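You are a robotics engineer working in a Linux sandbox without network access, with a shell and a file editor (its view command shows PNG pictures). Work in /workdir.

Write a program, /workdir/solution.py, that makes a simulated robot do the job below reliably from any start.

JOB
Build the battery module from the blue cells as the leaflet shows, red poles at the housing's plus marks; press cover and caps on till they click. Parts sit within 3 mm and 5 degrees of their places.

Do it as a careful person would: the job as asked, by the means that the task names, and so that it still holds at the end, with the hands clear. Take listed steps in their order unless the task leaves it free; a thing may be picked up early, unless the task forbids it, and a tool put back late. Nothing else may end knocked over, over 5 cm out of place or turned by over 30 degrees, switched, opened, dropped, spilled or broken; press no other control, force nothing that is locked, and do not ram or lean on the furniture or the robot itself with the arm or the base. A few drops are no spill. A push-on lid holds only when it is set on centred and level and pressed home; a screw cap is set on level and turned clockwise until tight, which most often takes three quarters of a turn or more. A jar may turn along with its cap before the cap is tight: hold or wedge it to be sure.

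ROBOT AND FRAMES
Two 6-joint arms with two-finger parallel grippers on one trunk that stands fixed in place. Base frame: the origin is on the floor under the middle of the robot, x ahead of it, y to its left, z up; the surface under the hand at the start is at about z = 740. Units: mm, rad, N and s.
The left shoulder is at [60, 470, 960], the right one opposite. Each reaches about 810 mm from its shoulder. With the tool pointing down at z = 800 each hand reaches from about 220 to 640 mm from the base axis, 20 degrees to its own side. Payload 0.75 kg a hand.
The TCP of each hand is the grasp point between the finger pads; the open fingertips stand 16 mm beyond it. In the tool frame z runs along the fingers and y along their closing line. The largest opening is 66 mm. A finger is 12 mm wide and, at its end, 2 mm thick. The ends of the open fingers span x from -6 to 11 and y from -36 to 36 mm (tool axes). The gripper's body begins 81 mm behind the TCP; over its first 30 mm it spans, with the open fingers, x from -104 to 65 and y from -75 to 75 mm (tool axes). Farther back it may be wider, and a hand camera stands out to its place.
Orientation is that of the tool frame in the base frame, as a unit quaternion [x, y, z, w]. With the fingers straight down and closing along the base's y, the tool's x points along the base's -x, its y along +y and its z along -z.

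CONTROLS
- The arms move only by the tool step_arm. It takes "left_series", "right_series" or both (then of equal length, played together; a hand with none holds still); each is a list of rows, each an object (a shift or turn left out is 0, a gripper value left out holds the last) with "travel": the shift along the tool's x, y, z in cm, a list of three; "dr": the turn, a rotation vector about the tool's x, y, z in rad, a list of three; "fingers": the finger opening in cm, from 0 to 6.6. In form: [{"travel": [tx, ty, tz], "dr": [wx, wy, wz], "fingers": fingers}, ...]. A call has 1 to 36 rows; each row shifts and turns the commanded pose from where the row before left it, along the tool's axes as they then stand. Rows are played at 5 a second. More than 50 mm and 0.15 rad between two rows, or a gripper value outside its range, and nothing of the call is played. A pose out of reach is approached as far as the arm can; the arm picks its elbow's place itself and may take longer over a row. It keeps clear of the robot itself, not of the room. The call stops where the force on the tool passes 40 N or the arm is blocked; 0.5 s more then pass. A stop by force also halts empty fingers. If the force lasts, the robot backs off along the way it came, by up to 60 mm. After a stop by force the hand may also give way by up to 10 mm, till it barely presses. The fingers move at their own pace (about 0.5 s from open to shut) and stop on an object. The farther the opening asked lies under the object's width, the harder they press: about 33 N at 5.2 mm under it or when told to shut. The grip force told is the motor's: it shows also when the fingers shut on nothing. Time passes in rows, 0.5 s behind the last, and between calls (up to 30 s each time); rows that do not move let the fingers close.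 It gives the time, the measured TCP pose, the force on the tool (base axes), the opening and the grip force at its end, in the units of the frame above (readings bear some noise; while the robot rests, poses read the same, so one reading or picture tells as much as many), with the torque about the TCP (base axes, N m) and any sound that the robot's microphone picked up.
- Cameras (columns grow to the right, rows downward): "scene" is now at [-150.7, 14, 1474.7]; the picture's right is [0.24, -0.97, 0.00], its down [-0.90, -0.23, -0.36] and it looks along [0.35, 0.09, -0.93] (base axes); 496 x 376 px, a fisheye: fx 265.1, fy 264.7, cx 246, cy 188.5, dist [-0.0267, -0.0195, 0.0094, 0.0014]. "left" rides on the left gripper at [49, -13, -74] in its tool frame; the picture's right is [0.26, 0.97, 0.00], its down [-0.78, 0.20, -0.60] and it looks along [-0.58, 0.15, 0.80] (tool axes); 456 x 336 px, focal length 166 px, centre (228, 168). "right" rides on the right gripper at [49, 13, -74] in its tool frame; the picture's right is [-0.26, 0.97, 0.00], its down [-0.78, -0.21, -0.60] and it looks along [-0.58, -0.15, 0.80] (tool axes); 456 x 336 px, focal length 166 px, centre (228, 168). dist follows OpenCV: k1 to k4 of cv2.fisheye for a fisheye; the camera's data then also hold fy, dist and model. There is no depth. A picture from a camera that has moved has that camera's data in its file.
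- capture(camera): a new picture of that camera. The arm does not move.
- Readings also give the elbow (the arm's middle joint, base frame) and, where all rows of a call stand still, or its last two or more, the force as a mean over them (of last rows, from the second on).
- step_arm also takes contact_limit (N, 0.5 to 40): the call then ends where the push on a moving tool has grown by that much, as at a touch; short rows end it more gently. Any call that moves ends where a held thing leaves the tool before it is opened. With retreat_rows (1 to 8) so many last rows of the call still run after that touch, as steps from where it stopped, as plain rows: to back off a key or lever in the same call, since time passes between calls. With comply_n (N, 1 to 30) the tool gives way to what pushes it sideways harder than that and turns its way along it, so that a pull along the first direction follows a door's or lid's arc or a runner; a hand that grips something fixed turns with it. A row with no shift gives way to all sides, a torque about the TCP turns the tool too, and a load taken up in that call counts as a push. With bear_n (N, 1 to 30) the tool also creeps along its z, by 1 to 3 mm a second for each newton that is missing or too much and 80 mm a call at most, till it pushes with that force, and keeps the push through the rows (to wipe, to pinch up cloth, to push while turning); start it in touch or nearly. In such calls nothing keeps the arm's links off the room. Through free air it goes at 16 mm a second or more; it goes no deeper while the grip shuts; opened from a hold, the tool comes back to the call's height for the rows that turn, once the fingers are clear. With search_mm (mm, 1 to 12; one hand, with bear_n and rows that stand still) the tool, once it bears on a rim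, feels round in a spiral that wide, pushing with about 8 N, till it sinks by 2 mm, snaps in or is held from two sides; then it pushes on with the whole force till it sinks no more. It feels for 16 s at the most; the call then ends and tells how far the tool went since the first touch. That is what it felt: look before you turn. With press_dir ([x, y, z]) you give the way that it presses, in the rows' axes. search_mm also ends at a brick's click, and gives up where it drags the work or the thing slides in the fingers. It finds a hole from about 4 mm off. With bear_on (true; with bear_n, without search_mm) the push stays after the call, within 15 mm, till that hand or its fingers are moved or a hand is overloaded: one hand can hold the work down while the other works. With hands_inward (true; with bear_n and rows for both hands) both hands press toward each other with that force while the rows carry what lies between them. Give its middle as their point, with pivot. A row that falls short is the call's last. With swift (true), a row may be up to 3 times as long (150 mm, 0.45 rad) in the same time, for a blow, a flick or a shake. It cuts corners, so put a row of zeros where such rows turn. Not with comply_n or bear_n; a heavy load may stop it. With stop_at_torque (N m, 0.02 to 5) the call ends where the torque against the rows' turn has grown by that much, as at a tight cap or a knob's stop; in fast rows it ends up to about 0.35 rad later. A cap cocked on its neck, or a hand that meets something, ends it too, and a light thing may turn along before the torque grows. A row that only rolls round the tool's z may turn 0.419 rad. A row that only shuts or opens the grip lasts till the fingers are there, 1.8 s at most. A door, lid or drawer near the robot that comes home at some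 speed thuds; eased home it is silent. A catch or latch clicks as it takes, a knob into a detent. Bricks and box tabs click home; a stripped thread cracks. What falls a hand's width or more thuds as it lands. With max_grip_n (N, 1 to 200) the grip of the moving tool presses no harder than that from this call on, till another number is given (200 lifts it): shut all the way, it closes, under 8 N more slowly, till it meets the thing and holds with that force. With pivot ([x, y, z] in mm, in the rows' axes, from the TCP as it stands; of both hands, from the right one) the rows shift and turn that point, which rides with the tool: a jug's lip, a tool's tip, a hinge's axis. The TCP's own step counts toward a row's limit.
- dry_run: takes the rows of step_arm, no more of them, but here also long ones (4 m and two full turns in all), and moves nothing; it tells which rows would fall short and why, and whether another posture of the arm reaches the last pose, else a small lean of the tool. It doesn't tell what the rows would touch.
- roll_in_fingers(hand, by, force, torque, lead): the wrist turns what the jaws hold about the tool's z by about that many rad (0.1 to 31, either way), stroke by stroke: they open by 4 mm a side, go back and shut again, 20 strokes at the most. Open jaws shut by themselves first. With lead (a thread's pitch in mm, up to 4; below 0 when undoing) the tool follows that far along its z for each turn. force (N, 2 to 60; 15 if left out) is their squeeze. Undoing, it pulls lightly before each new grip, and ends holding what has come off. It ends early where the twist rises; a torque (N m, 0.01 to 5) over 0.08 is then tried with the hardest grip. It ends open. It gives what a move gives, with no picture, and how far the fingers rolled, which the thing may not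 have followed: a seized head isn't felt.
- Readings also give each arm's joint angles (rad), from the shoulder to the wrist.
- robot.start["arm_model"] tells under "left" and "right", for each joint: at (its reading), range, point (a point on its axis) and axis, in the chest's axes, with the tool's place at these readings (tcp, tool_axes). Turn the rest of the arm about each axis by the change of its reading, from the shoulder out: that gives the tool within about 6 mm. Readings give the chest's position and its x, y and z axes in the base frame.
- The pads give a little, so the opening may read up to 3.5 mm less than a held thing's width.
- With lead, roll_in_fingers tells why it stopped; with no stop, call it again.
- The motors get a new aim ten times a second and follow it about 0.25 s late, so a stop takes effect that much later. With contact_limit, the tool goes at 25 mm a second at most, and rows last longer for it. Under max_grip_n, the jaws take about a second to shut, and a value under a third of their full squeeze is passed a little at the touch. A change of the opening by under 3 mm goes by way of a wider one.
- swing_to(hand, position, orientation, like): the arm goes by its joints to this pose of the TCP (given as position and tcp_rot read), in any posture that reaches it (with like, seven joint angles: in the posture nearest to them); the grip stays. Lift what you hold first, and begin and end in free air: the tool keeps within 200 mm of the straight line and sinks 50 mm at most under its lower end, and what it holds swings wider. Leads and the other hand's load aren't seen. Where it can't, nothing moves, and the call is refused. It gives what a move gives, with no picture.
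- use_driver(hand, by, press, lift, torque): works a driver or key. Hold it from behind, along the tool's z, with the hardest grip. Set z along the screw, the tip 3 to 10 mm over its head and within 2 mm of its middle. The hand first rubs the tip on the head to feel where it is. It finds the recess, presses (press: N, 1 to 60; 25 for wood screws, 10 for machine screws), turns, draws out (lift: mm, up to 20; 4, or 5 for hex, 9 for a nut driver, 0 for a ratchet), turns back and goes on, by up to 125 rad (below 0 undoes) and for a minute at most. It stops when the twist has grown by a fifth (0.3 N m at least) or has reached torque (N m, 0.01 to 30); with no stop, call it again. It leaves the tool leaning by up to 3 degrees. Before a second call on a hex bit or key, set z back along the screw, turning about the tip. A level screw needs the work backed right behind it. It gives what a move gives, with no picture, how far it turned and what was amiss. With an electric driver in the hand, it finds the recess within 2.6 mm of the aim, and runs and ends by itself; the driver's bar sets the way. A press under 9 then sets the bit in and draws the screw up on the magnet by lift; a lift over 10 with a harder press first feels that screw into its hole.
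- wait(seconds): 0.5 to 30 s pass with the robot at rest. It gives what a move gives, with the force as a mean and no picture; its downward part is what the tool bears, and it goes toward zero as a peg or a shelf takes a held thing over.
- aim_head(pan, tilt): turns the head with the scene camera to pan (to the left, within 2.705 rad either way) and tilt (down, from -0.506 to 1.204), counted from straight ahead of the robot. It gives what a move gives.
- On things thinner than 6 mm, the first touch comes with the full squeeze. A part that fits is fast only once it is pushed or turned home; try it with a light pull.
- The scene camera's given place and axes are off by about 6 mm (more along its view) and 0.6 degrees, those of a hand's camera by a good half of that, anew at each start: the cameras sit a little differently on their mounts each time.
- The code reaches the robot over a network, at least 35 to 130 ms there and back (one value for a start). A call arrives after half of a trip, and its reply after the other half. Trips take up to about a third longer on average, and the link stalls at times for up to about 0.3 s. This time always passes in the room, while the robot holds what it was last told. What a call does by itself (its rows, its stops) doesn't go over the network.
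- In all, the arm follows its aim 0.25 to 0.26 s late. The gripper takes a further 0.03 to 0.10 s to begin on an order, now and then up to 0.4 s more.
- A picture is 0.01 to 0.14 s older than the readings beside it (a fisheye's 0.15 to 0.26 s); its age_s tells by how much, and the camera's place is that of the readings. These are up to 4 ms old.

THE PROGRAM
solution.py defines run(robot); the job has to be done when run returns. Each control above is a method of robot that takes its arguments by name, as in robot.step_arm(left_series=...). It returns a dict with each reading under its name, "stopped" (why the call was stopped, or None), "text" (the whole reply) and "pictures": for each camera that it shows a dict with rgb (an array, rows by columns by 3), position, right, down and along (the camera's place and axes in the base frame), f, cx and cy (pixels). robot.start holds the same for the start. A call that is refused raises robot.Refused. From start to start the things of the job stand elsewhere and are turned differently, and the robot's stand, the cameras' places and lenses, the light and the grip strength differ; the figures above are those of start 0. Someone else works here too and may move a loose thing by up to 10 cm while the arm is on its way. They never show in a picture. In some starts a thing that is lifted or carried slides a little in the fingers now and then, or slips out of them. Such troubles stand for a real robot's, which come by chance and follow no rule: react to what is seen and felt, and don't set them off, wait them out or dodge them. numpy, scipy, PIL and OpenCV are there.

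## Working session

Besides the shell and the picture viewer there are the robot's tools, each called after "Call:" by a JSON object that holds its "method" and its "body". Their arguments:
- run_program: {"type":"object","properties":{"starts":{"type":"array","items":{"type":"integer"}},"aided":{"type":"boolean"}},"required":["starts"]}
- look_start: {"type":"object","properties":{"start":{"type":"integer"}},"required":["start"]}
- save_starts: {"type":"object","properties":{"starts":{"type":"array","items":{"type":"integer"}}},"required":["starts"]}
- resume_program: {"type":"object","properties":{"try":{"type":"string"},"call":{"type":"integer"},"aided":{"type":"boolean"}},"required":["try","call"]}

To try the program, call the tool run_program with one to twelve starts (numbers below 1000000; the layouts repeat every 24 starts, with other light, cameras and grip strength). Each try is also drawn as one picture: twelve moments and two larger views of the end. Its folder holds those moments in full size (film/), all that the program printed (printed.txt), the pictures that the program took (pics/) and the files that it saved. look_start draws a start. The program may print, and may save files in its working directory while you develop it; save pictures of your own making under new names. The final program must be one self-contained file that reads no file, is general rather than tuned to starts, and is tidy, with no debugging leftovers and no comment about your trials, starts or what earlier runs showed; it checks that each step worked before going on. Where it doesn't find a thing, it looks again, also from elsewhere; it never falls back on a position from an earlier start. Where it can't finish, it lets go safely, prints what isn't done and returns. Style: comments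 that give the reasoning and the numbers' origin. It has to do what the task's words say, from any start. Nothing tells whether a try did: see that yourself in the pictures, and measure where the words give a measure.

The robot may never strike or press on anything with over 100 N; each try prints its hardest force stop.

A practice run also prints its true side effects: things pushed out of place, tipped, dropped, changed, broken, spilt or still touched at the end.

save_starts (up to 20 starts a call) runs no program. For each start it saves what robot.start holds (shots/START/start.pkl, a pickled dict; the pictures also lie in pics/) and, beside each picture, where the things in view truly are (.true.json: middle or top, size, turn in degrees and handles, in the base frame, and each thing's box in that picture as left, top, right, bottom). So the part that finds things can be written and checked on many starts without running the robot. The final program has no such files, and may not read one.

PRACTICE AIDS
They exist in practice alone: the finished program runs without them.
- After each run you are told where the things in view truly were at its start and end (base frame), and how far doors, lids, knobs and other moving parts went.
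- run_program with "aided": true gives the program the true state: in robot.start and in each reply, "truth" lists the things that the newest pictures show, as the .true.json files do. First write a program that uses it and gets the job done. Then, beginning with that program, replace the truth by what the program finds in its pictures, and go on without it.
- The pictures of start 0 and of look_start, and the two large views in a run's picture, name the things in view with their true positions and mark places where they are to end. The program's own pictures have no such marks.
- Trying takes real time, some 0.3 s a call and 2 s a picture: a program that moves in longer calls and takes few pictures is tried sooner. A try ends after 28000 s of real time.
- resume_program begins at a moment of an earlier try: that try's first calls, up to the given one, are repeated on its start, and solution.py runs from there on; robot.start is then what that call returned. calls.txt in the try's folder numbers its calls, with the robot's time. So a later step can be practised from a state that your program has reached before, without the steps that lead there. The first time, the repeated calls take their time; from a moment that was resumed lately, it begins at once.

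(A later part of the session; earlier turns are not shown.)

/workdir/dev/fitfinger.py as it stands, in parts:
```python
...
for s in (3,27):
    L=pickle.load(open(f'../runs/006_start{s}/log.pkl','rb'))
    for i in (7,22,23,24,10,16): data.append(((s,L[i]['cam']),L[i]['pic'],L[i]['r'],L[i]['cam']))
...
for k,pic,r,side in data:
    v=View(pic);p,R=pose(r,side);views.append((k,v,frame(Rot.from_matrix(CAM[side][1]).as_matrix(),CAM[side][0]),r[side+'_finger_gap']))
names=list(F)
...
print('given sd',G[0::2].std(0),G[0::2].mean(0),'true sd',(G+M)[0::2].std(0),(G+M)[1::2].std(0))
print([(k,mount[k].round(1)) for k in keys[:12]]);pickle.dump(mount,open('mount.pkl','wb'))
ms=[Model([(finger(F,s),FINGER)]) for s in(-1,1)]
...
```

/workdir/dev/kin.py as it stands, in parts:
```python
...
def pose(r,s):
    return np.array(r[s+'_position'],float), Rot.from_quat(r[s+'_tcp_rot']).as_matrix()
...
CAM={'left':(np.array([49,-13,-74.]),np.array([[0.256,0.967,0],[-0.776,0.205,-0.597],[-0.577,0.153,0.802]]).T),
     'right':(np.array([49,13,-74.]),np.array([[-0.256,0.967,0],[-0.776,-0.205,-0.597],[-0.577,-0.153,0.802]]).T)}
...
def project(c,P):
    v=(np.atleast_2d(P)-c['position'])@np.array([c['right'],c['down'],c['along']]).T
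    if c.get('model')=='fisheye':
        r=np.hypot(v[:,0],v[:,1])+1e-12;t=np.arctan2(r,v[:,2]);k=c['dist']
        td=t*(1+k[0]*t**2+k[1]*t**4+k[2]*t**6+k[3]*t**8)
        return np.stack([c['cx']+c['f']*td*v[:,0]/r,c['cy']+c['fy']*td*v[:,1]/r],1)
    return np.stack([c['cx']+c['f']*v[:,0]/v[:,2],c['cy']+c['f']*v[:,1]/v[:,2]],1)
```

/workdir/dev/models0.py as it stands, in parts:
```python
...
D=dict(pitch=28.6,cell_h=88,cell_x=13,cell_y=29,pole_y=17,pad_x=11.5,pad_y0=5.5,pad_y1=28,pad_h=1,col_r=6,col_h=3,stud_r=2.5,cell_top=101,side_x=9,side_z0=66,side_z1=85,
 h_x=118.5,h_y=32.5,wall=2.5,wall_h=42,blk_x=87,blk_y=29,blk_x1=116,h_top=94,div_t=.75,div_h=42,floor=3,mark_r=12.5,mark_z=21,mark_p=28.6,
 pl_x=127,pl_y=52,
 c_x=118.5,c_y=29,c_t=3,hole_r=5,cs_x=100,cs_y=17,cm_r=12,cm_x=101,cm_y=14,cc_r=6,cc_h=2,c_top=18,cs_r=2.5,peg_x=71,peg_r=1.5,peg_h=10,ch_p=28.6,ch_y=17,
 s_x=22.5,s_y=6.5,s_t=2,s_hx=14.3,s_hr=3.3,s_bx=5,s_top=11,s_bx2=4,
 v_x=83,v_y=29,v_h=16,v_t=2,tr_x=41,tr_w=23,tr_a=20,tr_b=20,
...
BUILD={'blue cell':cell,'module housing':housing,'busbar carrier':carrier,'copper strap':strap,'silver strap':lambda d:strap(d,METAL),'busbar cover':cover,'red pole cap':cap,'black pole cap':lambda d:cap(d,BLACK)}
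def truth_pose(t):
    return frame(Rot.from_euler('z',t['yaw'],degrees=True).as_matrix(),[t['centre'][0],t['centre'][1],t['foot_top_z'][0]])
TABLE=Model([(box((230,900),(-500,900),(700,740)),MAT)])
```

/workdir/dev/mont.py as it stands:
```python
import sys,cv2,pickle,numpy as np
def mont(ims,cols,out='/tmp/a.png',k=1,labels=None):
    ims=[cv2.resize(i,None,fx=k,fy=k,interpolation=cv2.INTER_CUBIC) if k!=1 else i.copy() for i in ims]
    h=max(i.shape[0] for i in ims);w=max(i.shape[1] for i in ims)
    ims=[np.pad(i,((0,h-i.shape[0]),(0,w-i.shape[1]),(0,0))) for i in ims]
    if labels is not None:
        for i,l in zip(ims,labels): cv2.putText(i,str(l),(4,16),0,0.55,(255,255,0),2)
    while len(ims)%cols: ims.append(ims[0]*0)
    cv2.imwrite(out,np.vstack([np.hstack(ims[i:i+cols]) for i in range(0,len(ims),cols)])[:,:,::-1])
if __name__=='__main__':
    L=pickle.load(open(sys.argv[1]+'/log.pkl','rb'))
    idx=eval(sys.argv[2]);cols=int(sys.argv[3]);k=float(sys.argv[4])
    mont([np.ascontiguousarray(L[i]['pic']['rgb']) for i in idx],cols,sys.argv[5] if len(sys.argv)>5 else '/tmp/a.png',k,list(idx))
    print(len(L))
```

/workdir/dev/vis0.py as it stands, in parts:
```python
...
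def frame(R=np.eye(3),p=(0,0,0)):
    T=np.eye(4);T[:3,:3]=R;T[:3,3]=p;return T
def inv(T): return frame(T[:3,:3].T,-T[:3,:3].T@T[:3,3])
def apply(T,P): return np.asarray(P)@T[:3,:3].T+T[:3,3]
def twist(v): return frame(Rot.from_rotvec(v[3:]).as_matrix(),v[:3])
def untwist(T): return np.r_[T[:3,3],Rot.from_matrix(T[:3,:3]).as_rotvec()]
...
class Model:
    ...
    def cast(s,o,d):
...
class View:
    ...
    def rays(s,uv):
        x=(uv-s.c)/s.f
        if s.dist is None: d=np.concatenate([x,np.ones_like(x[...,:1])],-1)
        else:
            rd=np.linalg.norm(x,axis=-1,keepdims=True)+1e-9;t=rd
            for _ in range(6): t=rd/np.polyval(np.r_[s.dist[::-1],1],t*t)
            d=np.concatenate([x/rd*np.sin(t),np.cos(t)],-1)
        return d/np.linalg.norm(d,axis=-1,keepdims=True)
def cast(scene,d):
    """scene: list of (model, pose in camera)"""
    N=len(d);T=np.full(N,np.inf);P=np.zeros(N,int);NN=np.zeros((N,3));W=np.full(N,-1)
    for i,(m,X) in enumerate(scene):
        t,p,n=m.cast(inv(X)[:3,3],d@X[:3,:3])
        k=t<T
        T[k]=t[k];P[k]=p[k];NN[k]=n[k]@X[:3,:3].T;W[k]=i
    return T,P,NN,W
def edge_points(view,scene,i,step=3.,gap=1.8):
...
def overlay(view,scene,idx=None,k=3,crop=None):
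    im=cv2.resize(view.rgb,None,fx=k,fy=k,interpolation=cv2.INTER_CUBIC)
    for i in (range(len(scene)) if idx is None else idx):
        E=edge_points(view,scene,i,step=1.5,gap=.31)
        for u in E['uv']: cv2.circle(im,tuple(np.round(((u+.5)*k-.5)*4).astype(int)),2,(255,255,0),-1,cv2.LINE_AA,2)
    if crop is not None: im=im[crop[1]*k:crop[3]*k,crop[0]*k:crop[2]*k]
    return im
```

View /tmp/a.png

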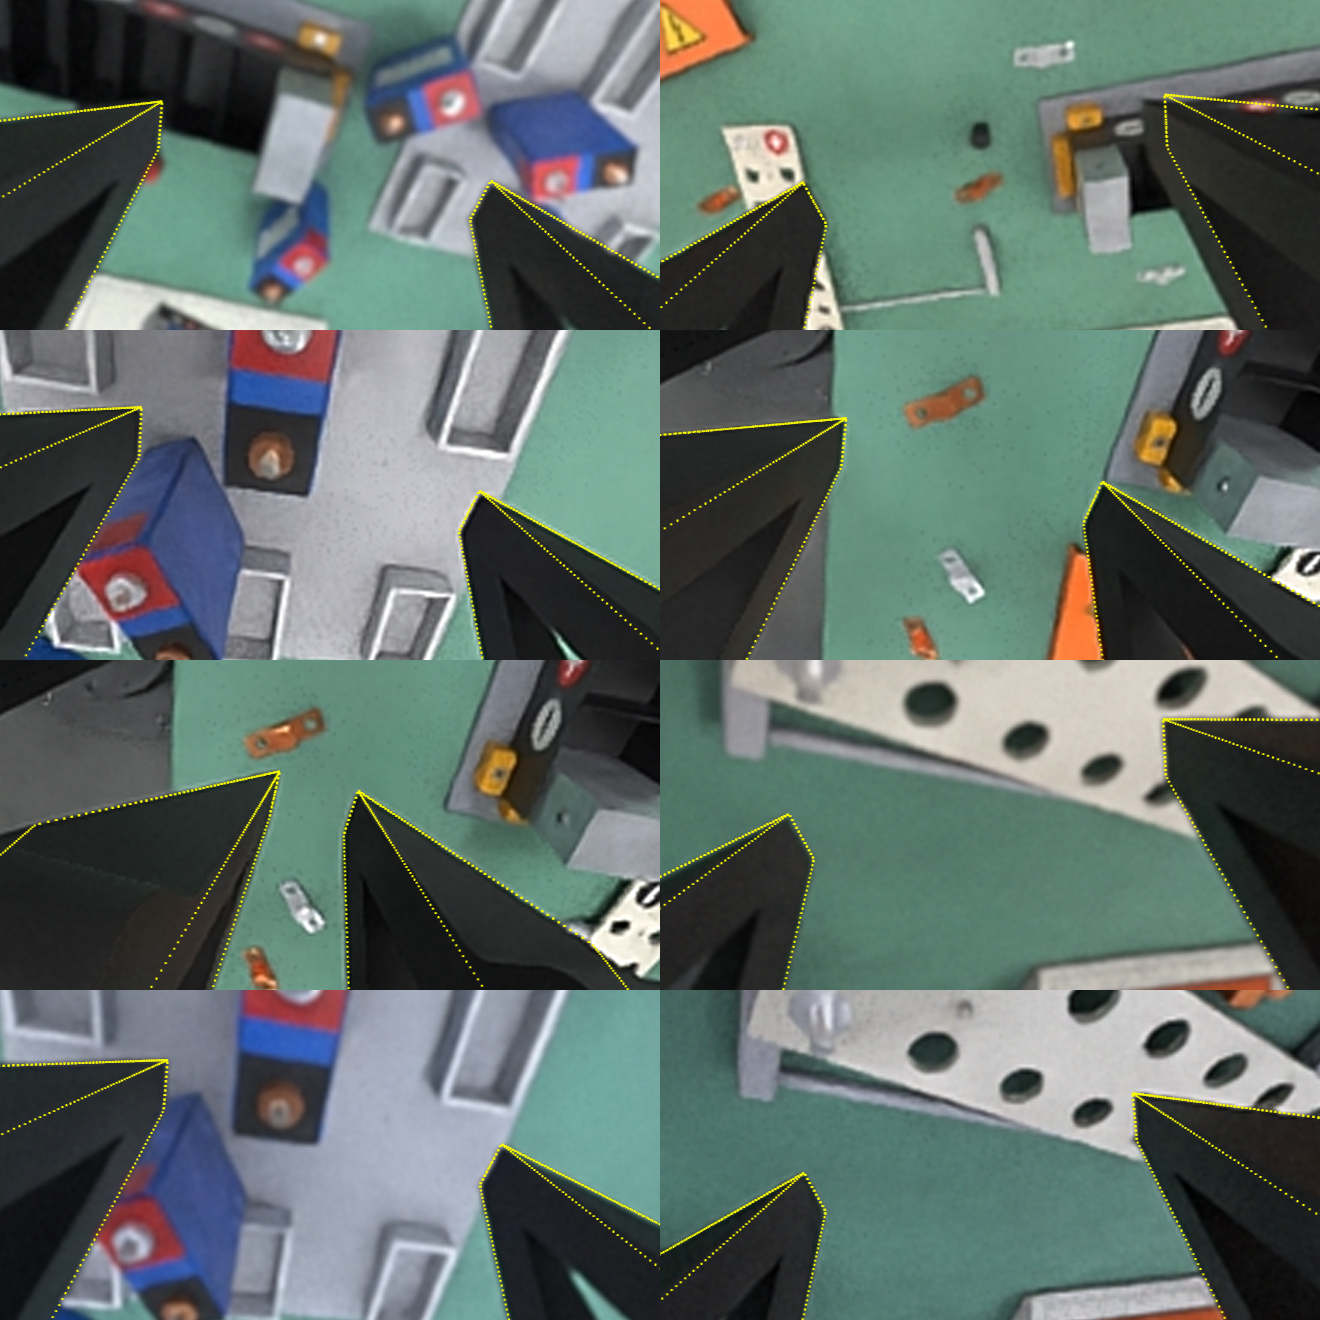

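```bash
cd /workdir/dev; cat >> models0.py <<'E'
def finger_solids(s):
    a=np.array([(10.5,.1,12.1),(10.5,.6,12.1),(.5,.1,12.1),(.5,.6,12.1),(-25.5,7.2,-60),(22,7.2,-60),(19.7,22.5,-35),(-17,22.5,-35),(22,22.5,-60),(-25,22.5,-60)])
    b=np.array([(x,y,z) for x in(-25,24) for y,z in((10,-32),(30,-35),(50,-48),(70,-66),(5,-70))],float)
    return [(a*[1,s,1],FINGER),(b*[1,s,1],FINGER)]
FING=[Model(finger_solids(s)) for s in(-1,1)]
def fingers(C,gap):
    return [(m,inv(C)@frame(p=(0,s*gap/2,0))) for m,s in zip(FING,(-1,1))]
def rough_classes(rgb):
    c=cv2.GaussianBlur(rgb.astype(np.float32),(0,0),.8)+8;r,g,b=np.log(c).transpose(2,0,1)
    sg=lambda x:1/(1+np.exp(-x))
    mat=sg((g-r-.13)/.04)*sg((g-b-.03)/.03)*sg((g-3.9)/.1)
    blue=sg((b-r-.4)/.08)*sg((b-g-.2)/.06)
    warm=sg((r-b-.35)/.08)*sg((r-g)/.05)
    dark=sg((4.1-np.maximum(np.maximum(r,g),b))/.15)
    pale=np.clip(1-mat-blue-warm-dark,0,1)
    out=np.zeros((13,)+r.shape,np.float32)
    for k,v in {MAT:mat+.3*pale,BLUE:blue,RED:warm,BLACK:dark,METAL:pale,COPPER:warm,CREAM:pale,ORANGE:warm,YELLOW:warm,WHITE:pale,FINGER:dark}.items(): out[k]=v
    return out
def coarse_cam(v,C,world,gap):
    cls=rough_classes(v.rgb)
    for span,n,tr,blur in((9,11,0,3),(2,5,4,1.5),(1,5,2,1)):
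        sc=[(m,inv(v.pose)@T) for m,T in world]+fingers(C,gap)
        uv=np.stack(np.meshgrid(np.arange(1,v.w,2.),np.arange(1,v.h,2.)),-1).reshape(-1,2);d=v.rays(uv)
        T,P,_,W=cast(sc,d)
        fm=cv2.resize((P==FINGER).reshape(v.h//2,-1).astype(np.float32),(v.w,v.h))
        lab=P.reshape(v.h//2,-1).astype(np.uint8)
        near=(cv2.dilate(lab,np.ones((5,5)))!=cv2.erode(lab,np.ones((5,5)))).ravel()
        i=np.nonzero(near&(P!=FINGER)&(P!=OTHER))[0];i=np.random.default_rng(0).permutation(i)[:1200]
        X=apply(C,d[i]*T[i,None]);lab=P[i]
        S=np.stack([cv2.GaussianBlur(c*(1-fm)+.55*fm,(0,0),blur) for c in cls])
        a=np.radians(np.linspace(-span,span,n));t=(-tr,0,tr) if tr else (0,)
        G=np.stack(np.meshgrid(t,t,t,a,a,a),-1).reshape(-1,6)
        R=Rot.from_rotvec(G[:,3:]).as_matrix()
        best=[]
        for j in range(0,len(G),500):
            Y=(X[None]-G[j:j+500,None,:3])@R[j:j+500]
            u=v.project(apply(inv(C),Y)).round().astype(int);ins=(u>=0).all(-1)&(u[...,0]<v.w)&(u[...,1]<v.h)
            best.append(np.where(ins,S[lab[None],u[...,1].clip(0,v.h-1),u[...,0].clip(0,v.w-1)],.55).mean(1))
        best=np.concatenate(best);v.pose=v.pose@inv(C)@twist(G[best.argmax()])@C
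    return best.max()
E
cat > prep.py <<'E'
import pickle,sys
from models0 import *
from kin import CAM
from mont import mont
np.set_printoptions(precision=2,suppress=True,linewidth=160)
mount=pickle.load(open('mount.pkl','rb'))
M={n:Model(b(D)) for n,b in BUILD.items()}
out=[]
for s in(3,27):
    L=pickle.load(open(f'../runs/006_start{s}/log.pkl','rb'))
    things=[]
    for l in L:
        for t in l['truth']:
            if t['name'] in BUILD and not any(np.linalg.norm(np.subtract(t['centre'],u['centre']))<4 for u in things): things.append(t)
    world=[(M[t['name']],truth_pose(t)) for t in things]+[(TABLE,np.eye(4))]
    pics=[]
    for i,l in enumerate(L[:23]):
        if i in(19,20,21): continue
        side=l['cam'];v=View(l['pic']);C0=frame(Rot.from_matrix(CAM[side][1]).as_matrix(),CAM[side][0]);C=frame(C0[:3,:3],C0[:3,3]+mount[(s,side)])
        tool=v.read@inv(C0);v.pose=tool@C
        sc=coarse_cam(v,C,world,l['r'][side+'_finger_gap'])
        e=untwist(inv(tool)@v.pose@inv(C));print(s,i,round(sc,2),e[:3],np.degrees(e[3:]))
        pics.append(dict(v=v,C=C,tool=tool,gap=l['r'][side+'_finger_gap'],r=l['r'],side=side,i=i))
    out.append(dict(things=things,pics=pics,s=s))
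pickle.dump(out,open('prep.pkl','wb'))
E
time python3 prep.py
cat > show.py <<'E'
import pickle,sys
from models0 import *
from mont import mont
d=pickle.load(open(sys.argv[1],'rb'))
if isinstance(d,tuple): d,D=d
M={n:Model(b(D)) for n,b in BUILD.items()}
ims=[]
for s,i,*crop in eval(sys.argv[2]):
    p=d[s]['pics'][i];v=p['v']
    sc=[(M[t['name']],inv(v.pose)@t.get('T',truth_pose(t))) for t in d[s]['things']]+[(TABLE,inv(v.pose))]+fingers(p['C'],p['gap'])
    k=int(sys.argv[3])
    ims.append(overlay(v,sc,range(len(sc)-3),k=k,crop=crop or None))
mont(ims,int(sys.argv[4]),k=float(sys.argv[5]) if len(sys.argv)>5 else 1)
E
python3 show.py prep.pkl "[(0,i,0,0,456,230) for i in (0,2,4,7,9,13,15,17)]" 2 2 0.8
```

```text
3 0 0.63 [-0.45  4.21  5.86] [-2.79 -1.84  3.08]
3 1 0.71 [-1.74  0.04  5.99] [-1.86  2.78  2.58]
3 2 0.71 [-1.68  1.87  6.04] [1.5  3.62 1.75]
3 3 0.7 [-1.71  1.75  6.14] [1.32 3.58 2.32]
3 4 0.64 [-0.5   3.98  3.98] [ 0.02 -4.1   3.6 ]
3 5 0.6 [-4.3   0.11  5.74] [-3.15 -1.6   3.04]
3 6 0.59 [-0.13  4.12  3.87] [-1.32  2.32  3.58]
3 7 0.6 [-2.09  2.17  5.83] [-2.16  2.05  3.56]
3 8 0.62 [ 1.99  0.13 -0.12] [1.82 3.1  3.59]
3 9 0.69 [-3.33 -4.59  3.98] [-0.75  2.64  7.76]
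3 10 0.75 [-1.28 -4.33  2.05] [-1.01  1.72  8.02]
3 11 0.71 [3.44 0.34 4.47] [ 0.87 -9.28  8.11]
3 12 0.76 [-1.48 -4.34  3.87] [0.24 0.91 8.2 ]
3 13 0.73 [-3.81 -2.59 -1.84] [-1.89  3.3   7.16]
3 14 0.72 [ 0.12 -1.87  4.03] [-1.36 -0.77  7.2 ]
3 15 0.71 [-1.17 -6.19 -1.81] [-4.36  0.84  7.21]
3 16 0.7 [3.71 2.57 2.3 ] [-0.38 -8.33  3.64]
3 17 0.72 [-3.99 -0.34  2.  ] [-0.97 -0.55  6.4 ]
3 18 0.65 [-5.56 -2.76 -2.15] [-0.58 -0.84  8.2 ]
3 22 0.69 [1.93 6.06 1.88] [-0.   2.6  1.3]
27 0 0.6 [-4.37  3.86  3.74] [-2.35  0.17  2.57]
27 1 0.63 [-1.86 -0.13  1.99] [-1.36  2.8   2.58]
27 2 0.67 [-1.81  1.94  4.05] [1.   3.62 1.77]
27 3 0.64 [-1.88  1.77  2.12] [1.45 4.13 2.54]
27 4 0.59 [-4.36  1.74  3.74] [-0.52 -3.12  3.59]
27 5 0.52 [-2.25  0.11  3.79] [-2.66 -1.58  3.07]
27 6 0.55 [-2.22  3.96  1.98] [-0.36  3.34  3.05]
27 7 0.57 [-0.    0.13  4.  ] [-2.84  0.96  3.08]
27 8 0.58 [-0.  0.  0.] [1.99 3.15 3.03]
27 9 0.67 [-1.45 -4.25  2.02] [-1.54  2.2   6.73]
27 10 0.72 [-1.35 -4.25  4.05] [-0.97  1.25  7.22]
27 11 0.65 [ 4.23  0.45 -1.47] [ 2.58 -7.19  8.47]
27 12 0.7 [ 0.63 -5.97  4.  ] [-1.   -0.06  6.9 ]
27 13 0.7 [-5.72 -2.76 -1.67] [-1.94  4.3   7.16]
27 14 0.71 [-3.97 -0.4   1.88] [-2.39 -0.33  7.16]
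27 15 0.7 [ 0.37 -3.83  6.12] [-0.3   0.09  6.9 ]
27 16 0.67 [ 0.24 -3.86  4.13] [-3.84 -3.21  7.62]
27 17 0.71 [-3.88 -2.37  3.94] [-2.35 -0.84  6.18]
27 18 0.65 [-5.7  -2.74 -0.15] [-0.53 -1.33  7.7 ]
27 22 0.65 [4.19 2.12 3.77] [-1.26  2.32  1.98]
real	0m39.709s
user	0m54.432s
sys	0m1.203s
```

View /tmp/a.png

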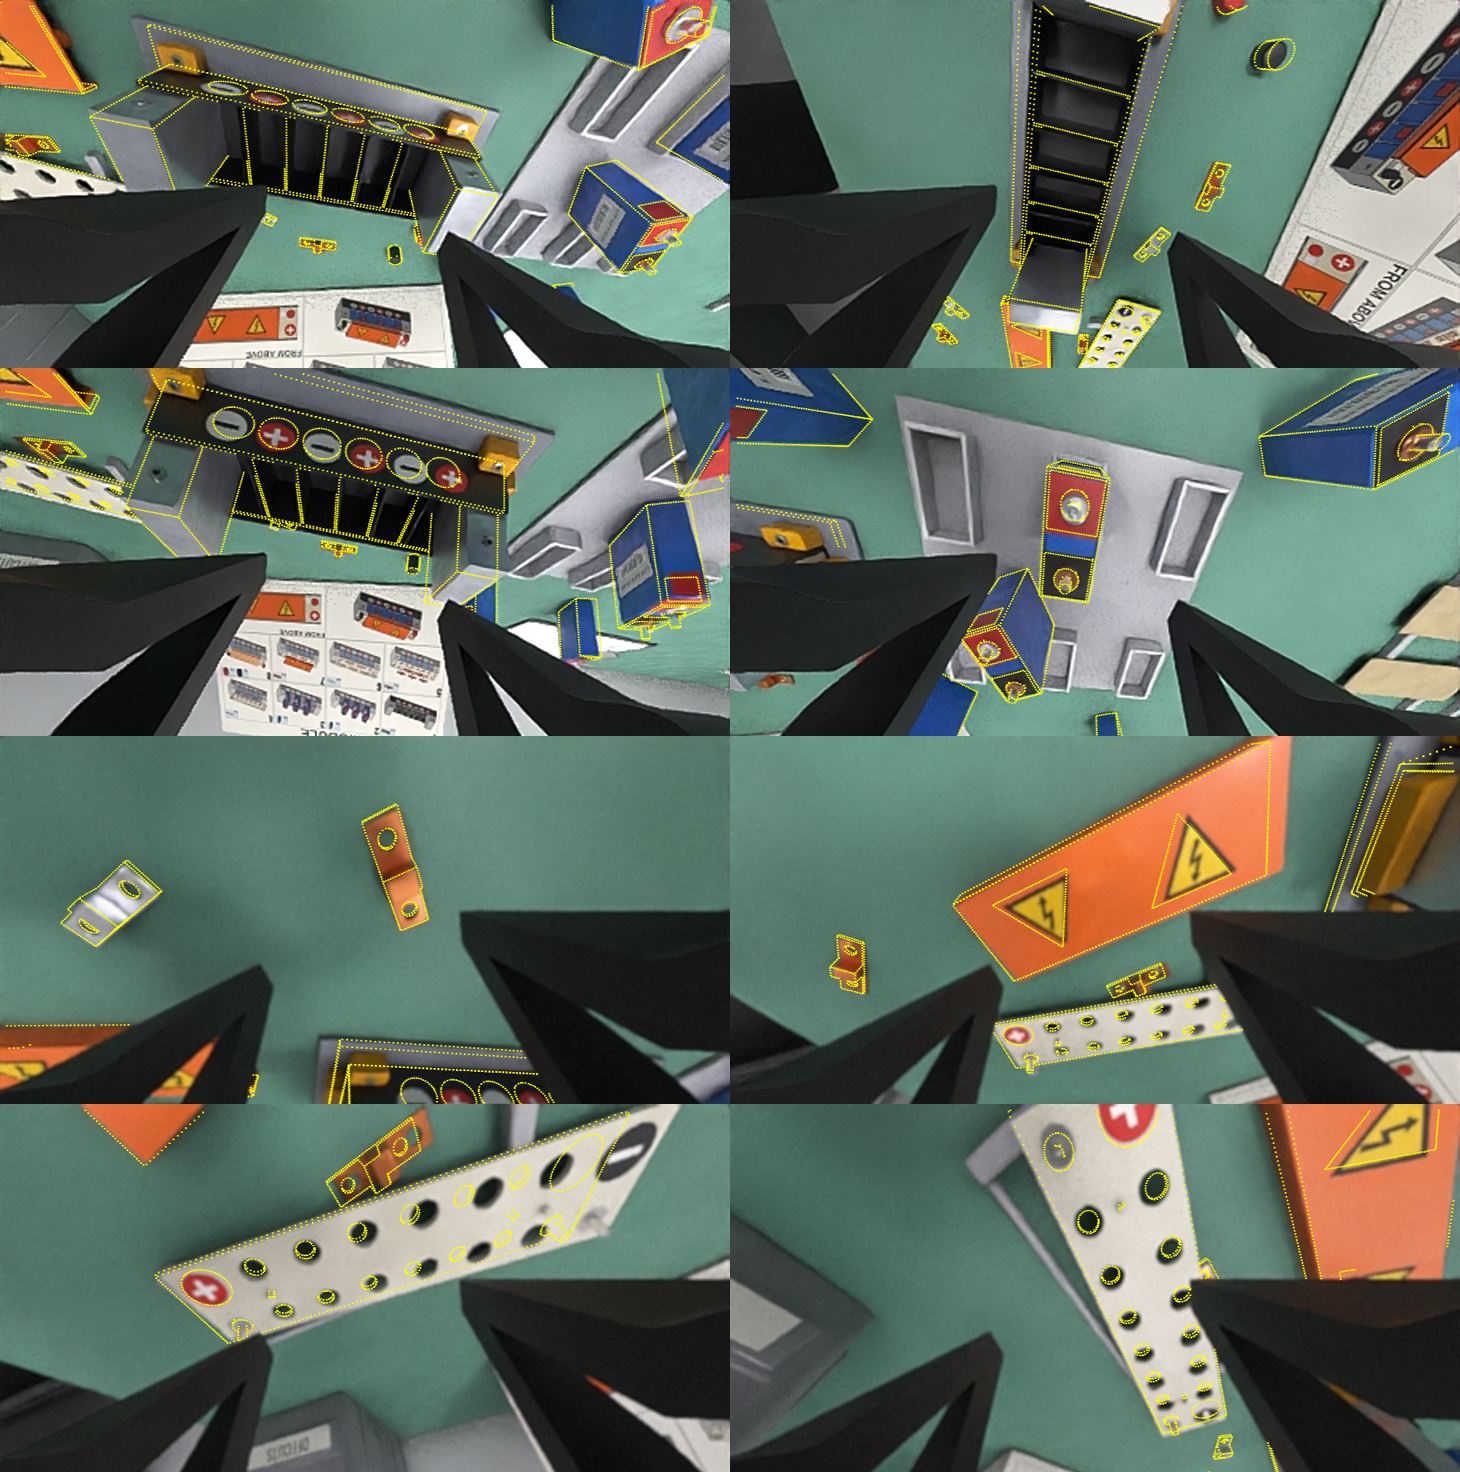

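```bash
cd /workdir/dev; cat >> models0.py <<'E'
def measure2(view,E,reach):
    if not hasattr(view,'cls'): view.cls=rough_classes(view.rgb)
    s=np.arange(-reach-2,reach+2.1,.5)
    uv,nr=E['uv'],E['n'];tg=np.c_[nr[:,1],-nr[:,0]]
    G=(uv[:,None]+s[None,:,None]*nr[:,None]).astype(np.float32)
    prof=sum(cv2.remap(view.img,G+(k*tg[:,None]).astype(np.float32),None,cv2.INTER_LINEAR,borderMode=cv2.BORDER_REPLICATE) for k in(-1,0,1))/3
    g=np.linalg.norm(prof[:,3:]-prof[:,:-3],axis=2);sg=(s[3:]+s[:-3])/2
    def lk(lab,o):
        u=(uv[:,None]+(sg[None,1:-1,None]+o)*nr[:,None]).round().astype(int)
        return np.where((lab==OTHER)[:,None],.5,view.cls[lab[:,None],u[...,1].clip(0,view.h-1),u[...,0].clip(0,view.w-1)])
    comp=(.15+lk(E['a'],-2))*(.15+lk(E['b'],2))
    peak=(g[:,1:-1]>=g[:,2:])&(g[:,1:-1]>g[:,:-2])
    sc=np.where(peak,np.sqrt(g[:,1:-1]),0)*np.exp(-.5*(sg[1:-1]/reach)**2)*comp
    j=sc.argmax(1)+1;k=np.arange(len(j))
    a,b,c=g[k,j-1],g[k,j],g[k,j+1]
    off=sg[j]+.25*(a-c)/np.minimum(a-2*b+c,-1e-6)
    return np.clip(off,-reach-2,reach+2),np.where(sc.max(1)>0,np.clip((b-6)/25,0,1)*np.minimum(comp[k,j-1],1),0)
E
cat > fitall.py <<'E'
import pickle,sys,os
from models0 import *
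np.set_printoptions(precision=2,suppress=True,linewidth=160)
src,dst,reaches=sys.argv[1],sys.argv[2],eval(sys.argv[3])
d=pickle.load(open(src,'rb'))
if isinstance(d,tuple): d,D1=d; D.update(D1)
D.update(eval(sys.argv[4]) if len(sys.argv)>4 else {})
names=list(D);D0=dict(D)
vs=lambda n,D:np.vstack([p for p,_ in BUILD[n](D)])
for S in d:
    for t in S['things']: t.setdefault('T',truth_pose(t))
    S.setdefault('fs',{'left':0.,'right':0.})
for reach,free in reaches:
    M={n:Model(b(D)) for n,b in BUILD.items()}
    dV={n:np.array([(vs(n,{**D,k:D[k]+.01})-M[n].verts)/.01 for k in names]) for n in BUILD}
    nd=len(names);ix=nd+1
    for S in d:
        S['ix']={'left':ix,'right':ix+1};ix+=2
        for t in S['things']: t['ix']=ix;ix+=6
        for p in S['pics']: p['ix']=ix;ix+=6
    H=np.zeros((ix,ix));g=np.zeros(ix);stat={}
    def prior(i,sd,val):
        i=np.atleast_1d(i);H[i,i]+=1/np.square(sd);g[i]+=val/np.square(sd)
    for S in d:
        for side in('left','right'): prior(S['ix'][side],.03 if free>1 else 1e-6,S['fs'][side] if free>1 else 0)
        for t in S['things']: prior(t['ix']+np.arange(6),np.array([.3,.3,.1,1e-3,1e-3,.005])*(1 if free else .01),untwist(inv(truth_pose(t))@t['T']))
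        for p in S['pics']:
            v=p['v'];Ci=inv(p['C']);prior(p['ix']+np.arange(6),np.array([5,5,5,.1,.1,.1]),untwist(inv(p['tool'])@v.pose@Ci))
            v.f=np.array([165.6,165.6])*(1+S['fs'][p['side']])
            sc=[(M[t['name']],inv(v.pose)@t['T']) for t in S['things']]+[(TABLE,inv(v.pose))]+fingers(p['C'],p['gap']);rr=[]
            for i,t in enumerate(S['things']):
                E=edge_points(v,sc,i)
                ok=(E['a']!=FINGER)&(E['b']!=FINGER);E={a:b[ok] for a,b in E.items()}
                if ok.sum()<5: continue
                off,w=measure2(v,E,reach);X=sc[i][1];Pc=apply(X,E['P']);n=E['n'];z=Pc[:,2:]
                G=np.c_[n*v.f/z,-(n*v.f*Pc[:,:2]).sum(1,keepdims=True)/z**2]
                Go=G@X[:3,:3];Gt=G@Ci[:3,:3];Pt=apply(p['C'],Pc)
                dP=dV[t['name']][:,E['e'][:,0]]*(1-E['fr'])+dV[t['name']][:,E['e'][:,1]]*E['fr']
                rel=E['uv']-v.c
                J=np.c_[np.einsum('knc,nc->nk',dP,Go),((rel*n).sum(1)*(rel**2).sum(1)/165.6**2),(rel*n).sum(1),Go,np.cross(E['P'],Go),-Gt,-np.cross(Pt,Gt)]
                I=np.r_[np.arange(nd+1),S['ix'][p['side']],t['ix']+np.arange(6),p['ix']+np.arange(6)]
                ww=w/(1+(off/(reach/3))**2)/4
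                H[np.ix_(I,I)]+=J.T@(J*ww[:,None]);g[I]-=J.T@(ww*off);rr.append(off[w>.4]);stat.setdefault(t['name'],[]).append(off[w>.4])
            p['res']=np.median(np.abs(np.concatenate(rr)))
    prior(np.arange(nd),1. if free else 1e-3,0);prior(nd,1e-6,0)
    dx=-np.linalg.solve(H,g)
    for i,k in enumerate(names): D[k]+=float(dx[i])
    for S in d:
        for side in('left','right'): S['fs'][side]+=dx[S['ix'][side]]
        for t in S['things']: t['T']=t['T']@twist(dx[t['ix']:t['ix']+6])
        for p in S['pics']: p['v'].pose=p['v'].pose@inv(p['C'])@twist(dx[p['ix']:p['ix']+6])@p['C']
    print(reach,{k[:9]:round(float(np.median(np.abs(np.concatenate(v)))),2) for k,v in stat.items()})
sd=np.sqrt(np.diag(np.linalg.inv(H)))
print(' '.join(f'{k}={D[k]:.2f}'+('?' if sd[i]>.3 else '') for i,k in enumerate(names)))
for S in d:
    print({k:round(float(x),4) for k,x in S['fs'].items()})
    for p in S['pics']:
        e=untwist(inv(p['tool'])@p['v'].pose@inv(p['C']));print(p['i'],p['side'][0],'%.2f'%p['res'],e[:3],np.degrees(e[3:]))
pickle.dump((d,D),open(dst,'wb'))
E
time python3 fitall.py prep.pkl fit1.pkl "[(12,0)]*4+[(8,0)]*3+[(6,1)]*3+[(4,1)]*3+[(3,2)]*3+[(2,2)]*3" "dict(pl_x=133,pl_y=57,tr_w=20,tr_a=17,tr_b=18,wall_h=40,div_h=40)"
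python3 show.py fit1.pkl "[(0,i,0,0,456,230) for i in (0,2,4,7,9,13,15,17)]" 2 2 0.8
```

```text
12 {'blue cell': 1.03, 'busbar ca': 1.53, 'copper st': 0.92, 'silver st': 0.95, 'busbar co': 1.02, 'red pole ': 0.71, 'black pol': 0.8, 'module ho': 1.9}
12 {'blue cell': 0.96, 'busbar ca': 1.24, 'copper st': 0.78, 'silver st': 0.61, 'busbar co': 0.71, 'red pole ': 0.93, 'black pol': 0.97, 'module ho': 1.67}
12 {'blue cell': 0.99, 'busbar ca': 1.18, 'copper st': 0.75, 'silver st': 0.62, 'busbar co': 0.65, 'red pole ': 0.9, 'black pol': 0.9, 'module ho': 1.59}
12 {'blue cell': 0.99, 'busbar ca': 1.18, 'copper st': 0.76, 'silver st': 0.62, 'busbar co': 0.61, 'red pole ': 0.96, 'black pol': 0.91, 'module ho': 1.57}
8 {'blue cell': 0.9, 'busbar ca': 1.06, 'copper st': 0.75, 'silver st': 0.59, 'busbar co': 0.58, 'red pole ': 0.92, 'black pol': 0.9, 'module ho': 1.46}
8 {'blue cell': 0.87, 'busbar ca': 1.03, 'copper st': 0.72, 'silver st': 0.58, 'busbar co': 0.57, 'red pole ': 0.86, 'black pol': 0.9, 'module ho': 1.43}
8 {'blue cell': 0.88, 'busbar ca': 1.01, 'copper st': 0.7, 'silver st': 0.61, 'busbar co': 0.56, 'red pole ': 0.8, 'black pol': 0.8, 'module ho': 1.43}
6 {'blue cell': 0.85, 'busbar ca': 0.89, 'copper st': 0.67, 'silver st': 0.58, 'busbar co': 0.53, 'red pole ': 0.81, 'black pol': 0.79, 'module ho': 1.33}
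6 {'blue cell': 0.42, 'busbar ca': 0.52, 'copper st': 0.43, 'silver st': 0.38, 'busbar co': 0.35, 'red pole ': 0.37, 'black pol': 0.37, 'module ho': 0.63}
6 {'blue cell': 0.37, 'busbar ca': 0.42, 'copper st': 0.36, 'silver st': 0.37, 'busbar co': 0.31, 'red pole ': 0.32, 'black pol': 0.29, 'module ho': 0.46}
4 {'blue cell': 0.35, 'busbar ca': 0.36, 'copper st': 0.34, 'silver st': 0.34, 'busbar co': 0.3, 'red pole ': 0.35, 'black pol': 0.3, 'module ho': 0.38}
4 {'blue cell': 0.34, 'busbar ca': 0.34, 'copper st': 0.33, 'silver st': 0.36, 'busbar co': 0.24, 'red pole ': 0.35, 'black pol': 0.28, 'module ho': 0.37}
4 {'blue cell': 0.35, 'busbar ca': 0.33, 'copper st': 0.33, 'silver st': 0.34, 'busbar co': 0.22, 'red pole ': 0.36, 'black pol': 0.29, 'module ho': 0.36}
3 {'blue cell': 0.34, 'busbar ca': 0.31, 'copper st': 0.33, 'silver st': 0.33, 'busbar co': 0.21, 'red pole ': 0.34, 'black pol': 0.3, 'module ho': 0.35}
3 {'blue cell': 0.33, 'busbar ca': 0.3, 'copper st': 0.32, 'silver st': 0.32, 'busbar co': 0.21, 'red pole ': 0.36, 'black pol': 0.3, 'module ho': 0.34}
3 {'blue cell': 0.32, 'busbar ca': 0.29, 'copper st': 0.31, 'silver st': 0.32, 'busbar co': 0.21, 'red pole ': 0.32, 'black pol': 0.31, 'module ho': 0.33}
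2 {'blue cell': 0.3, 'busbar ca': 0.27, 'copper st': 0.31, 'silver st': 0.31, 'busbar co': 0.2, 'red pole ': 0.35, 'black pol': 0.3, 'module ho': 0.32}
2 {'blue cell': 0.31, 'busbar ca': 0.26, 'copper st': 0.31, 'silver st': 0.32, 'busbar co': 0.2, 'red pole ': 0.35, 'black pol': 0.32, 'module ho': 0.31}
2 {'blue cell': 0.31, 'busbar ca': 0.25, 'copper st': 0.3, 'silver st': 0.32, 'busbar co': 0.2, 'red pole ': 0.33, 'black pol': 0.32, 'module ho': 0.31}
pitch=30.11 cell_h=90.00? cell_x=12.39 cell_y=27.73 pole_y=16.01 pad_x=12.01 pad_y0=4.29 pad_y1=27.94 pad_h=0.35 col_r=5.73 col_h=4.44? stud_r=2.33 cell_top=100.82? side_x=8.33 side_z0=67.52? side_z1=85.62? h_x=118.46 h_y=32.04 wall=1.85 wall_h=49.16 blk_x=89.85 blk_y=29.92 blk_x1=118.49 h_top=94.12 div_t=-0.00 div_h=48.22 floor=3.66? mark_r=12.29 mark_z=30.09 mark_p=30.09 pl_x=139.87 pl_y=55.00 c_x=118.85 c_y=29.25 c_t=3.78 hole_r=6.60 cs_x=105.08 cs_y=15.94 cm_r=10.73 cm_x=105.14 cm_y=14.06 cc_r=6.84 cc_h=0.12? c_top=16.56? cs_r=2.43 peg_x=74.40? peg_r=2.69? peg_h=8.98? ch_p=30.03 ch_y=15.99 s_x=22.35 s_y=6.34 s_t=1.93 s_hx=15.00 s_hr=3.41 s_bx=3.94? s_top=10.37 s_bx2=4.53 v_x=83.10 v_y=28.97 v_h=16.12 v_t=3.68? tr_x=40.19 tr_w=17.28 tr_a=17.89 tr_b=13.55? cap_r=7.62 cap_h=19.40?
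{'left': 0.0005, 'right': 0.0033}
0 l 0.35 [-3.51  2.84  3.32] [-2.89 -0.7   2.82]
1 l 0.32 [-0.78  1.18  4.98] [-2.    2.43  3.01]
2 l 0.25 [ 0.41 -0.05  4.35] [0.5  3.57 2.36]
3 l 0.28 [ 0.49 -0.09  4.57] [0.61 3.47 2.61]
4 l 0.26 [-9.67 -1.82  3.75] [-1.29 -1.82  3.45]
5 l 0.21 [-5.28  1.02  3.44] [-2.64 -1.9   3.26]
6 l 0.25 [-0.46  3.49  3.32] [-1.78  2.53  3.17]
7 l 0.27 [-1.11  1.87  3.42] [-2.45  1.79  3.49]
8 l 0.27 [0.73 0.01 2.57] [1.84 2.92 3.37]
9 r 0.35 [-0.84 -3.99  3.98] [-0.38  1.01  7.63]
10 r 0.32 [-1.33 -3.62  3.44] [-0.38  1.11  8.02]
11 r 0.22 [-4.1   0.15  3.03] [1.54 0.84 7.77]
12 r 0.37 [-0.9  -4.56  3.9 ] [-0.12  0.85  8.18]
13 r 0.23 [-1.75 -2.54  4.01] [-0.1   1.56  7.7 ]
14 r 0.28 [ 0.5  -0.83  3.14] [-1.17 -0.82  7.53]
15 r 0.21 [-2.69 -3.92  6.1 ] [0.27 1.84 7.91]
16 r 0.37 [-1.08 -2.79  3.8 ] [-0.99  0.39  8.17]
17 r 0.21 [ 0.67 -0.1   3.96] [-1.51 -1.02  6.8 ]
18 r 0.35 [-2.41 -3.54  0.82] [-0.32 -1.43  7.78]
22 l 0.27 [2.95 3.38 3.35] [-1.    2.77  2.18]
{'left': 0.0011, 'right': 0.0023}
0 l 0.38 [-3.03  1.46  1.69] [-2.93 -0.61  2.61]
1 l 0.28 [-1.7   0.26  4.05] [-2.22  2.54  2.71]
2 l 0.34 [-1.1   0.21  2.68] [0.43 3.88 1.94]
3 l 0.31 [-0.76  0.75  2.68] [0.84 3.66 2.31]
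4 l 0.37 [-9.83 -3.81  2.7 ] [-1.14 -1.6   3.22]
5 l 0.27 [-4.14 -0.68  1.67] [-2.9  -1.79  3.05]
6 l 0.35 [-1.26  2.71  2.14] [-1.72  2.71  2.95]
7 l 0.33 [-1.05  0.21  2.01] [-2.62  1.85  3.31]
8 l 0.31 [-0.71  0.3   1.66] [1.62 3.03 2.94]
9 r 0.23 [-0.91 -3.31  3.51] [-0.61  1.23  7.17]
10 r 0.27 [-0.83 -2.98  3.7 ] [-0.65  0.87  7.36]
11 r 0.33 [-3.37 -1.07  2.72] [1.32 0.67 7.13]
12 r 0.29 [-0.08 -5.05  3.97] [-0.52  0.62  7.53]
13 r 0.21 [-0.66 -2.7   3.77] [-0.54  1.29  7.14]
14 r 0.22 [ 0.04 -0.49  2.98] [-1.47 -0.87  7.  ]
15 r 0.16 [-1.65 -3.98  5.79] [-0.04  1.35  7.21]
16 r 0.34 [-0.69 -2.91  3.98] [-1.28  0.01  7.46]
17 r 0.21 [ 0.05 -0.63  3.54] [-1.78 -1.15  6.22]
18 r 0.23 [-3.23 -2.67  1.1 ] [-0.5  -1.45  7.16]
22 l 0.27 [1.56 3.47 1.63] [-1.13  3.06  1.97]
real	1m1.760s
user	1m53.878s
sys	0m1.385s
```

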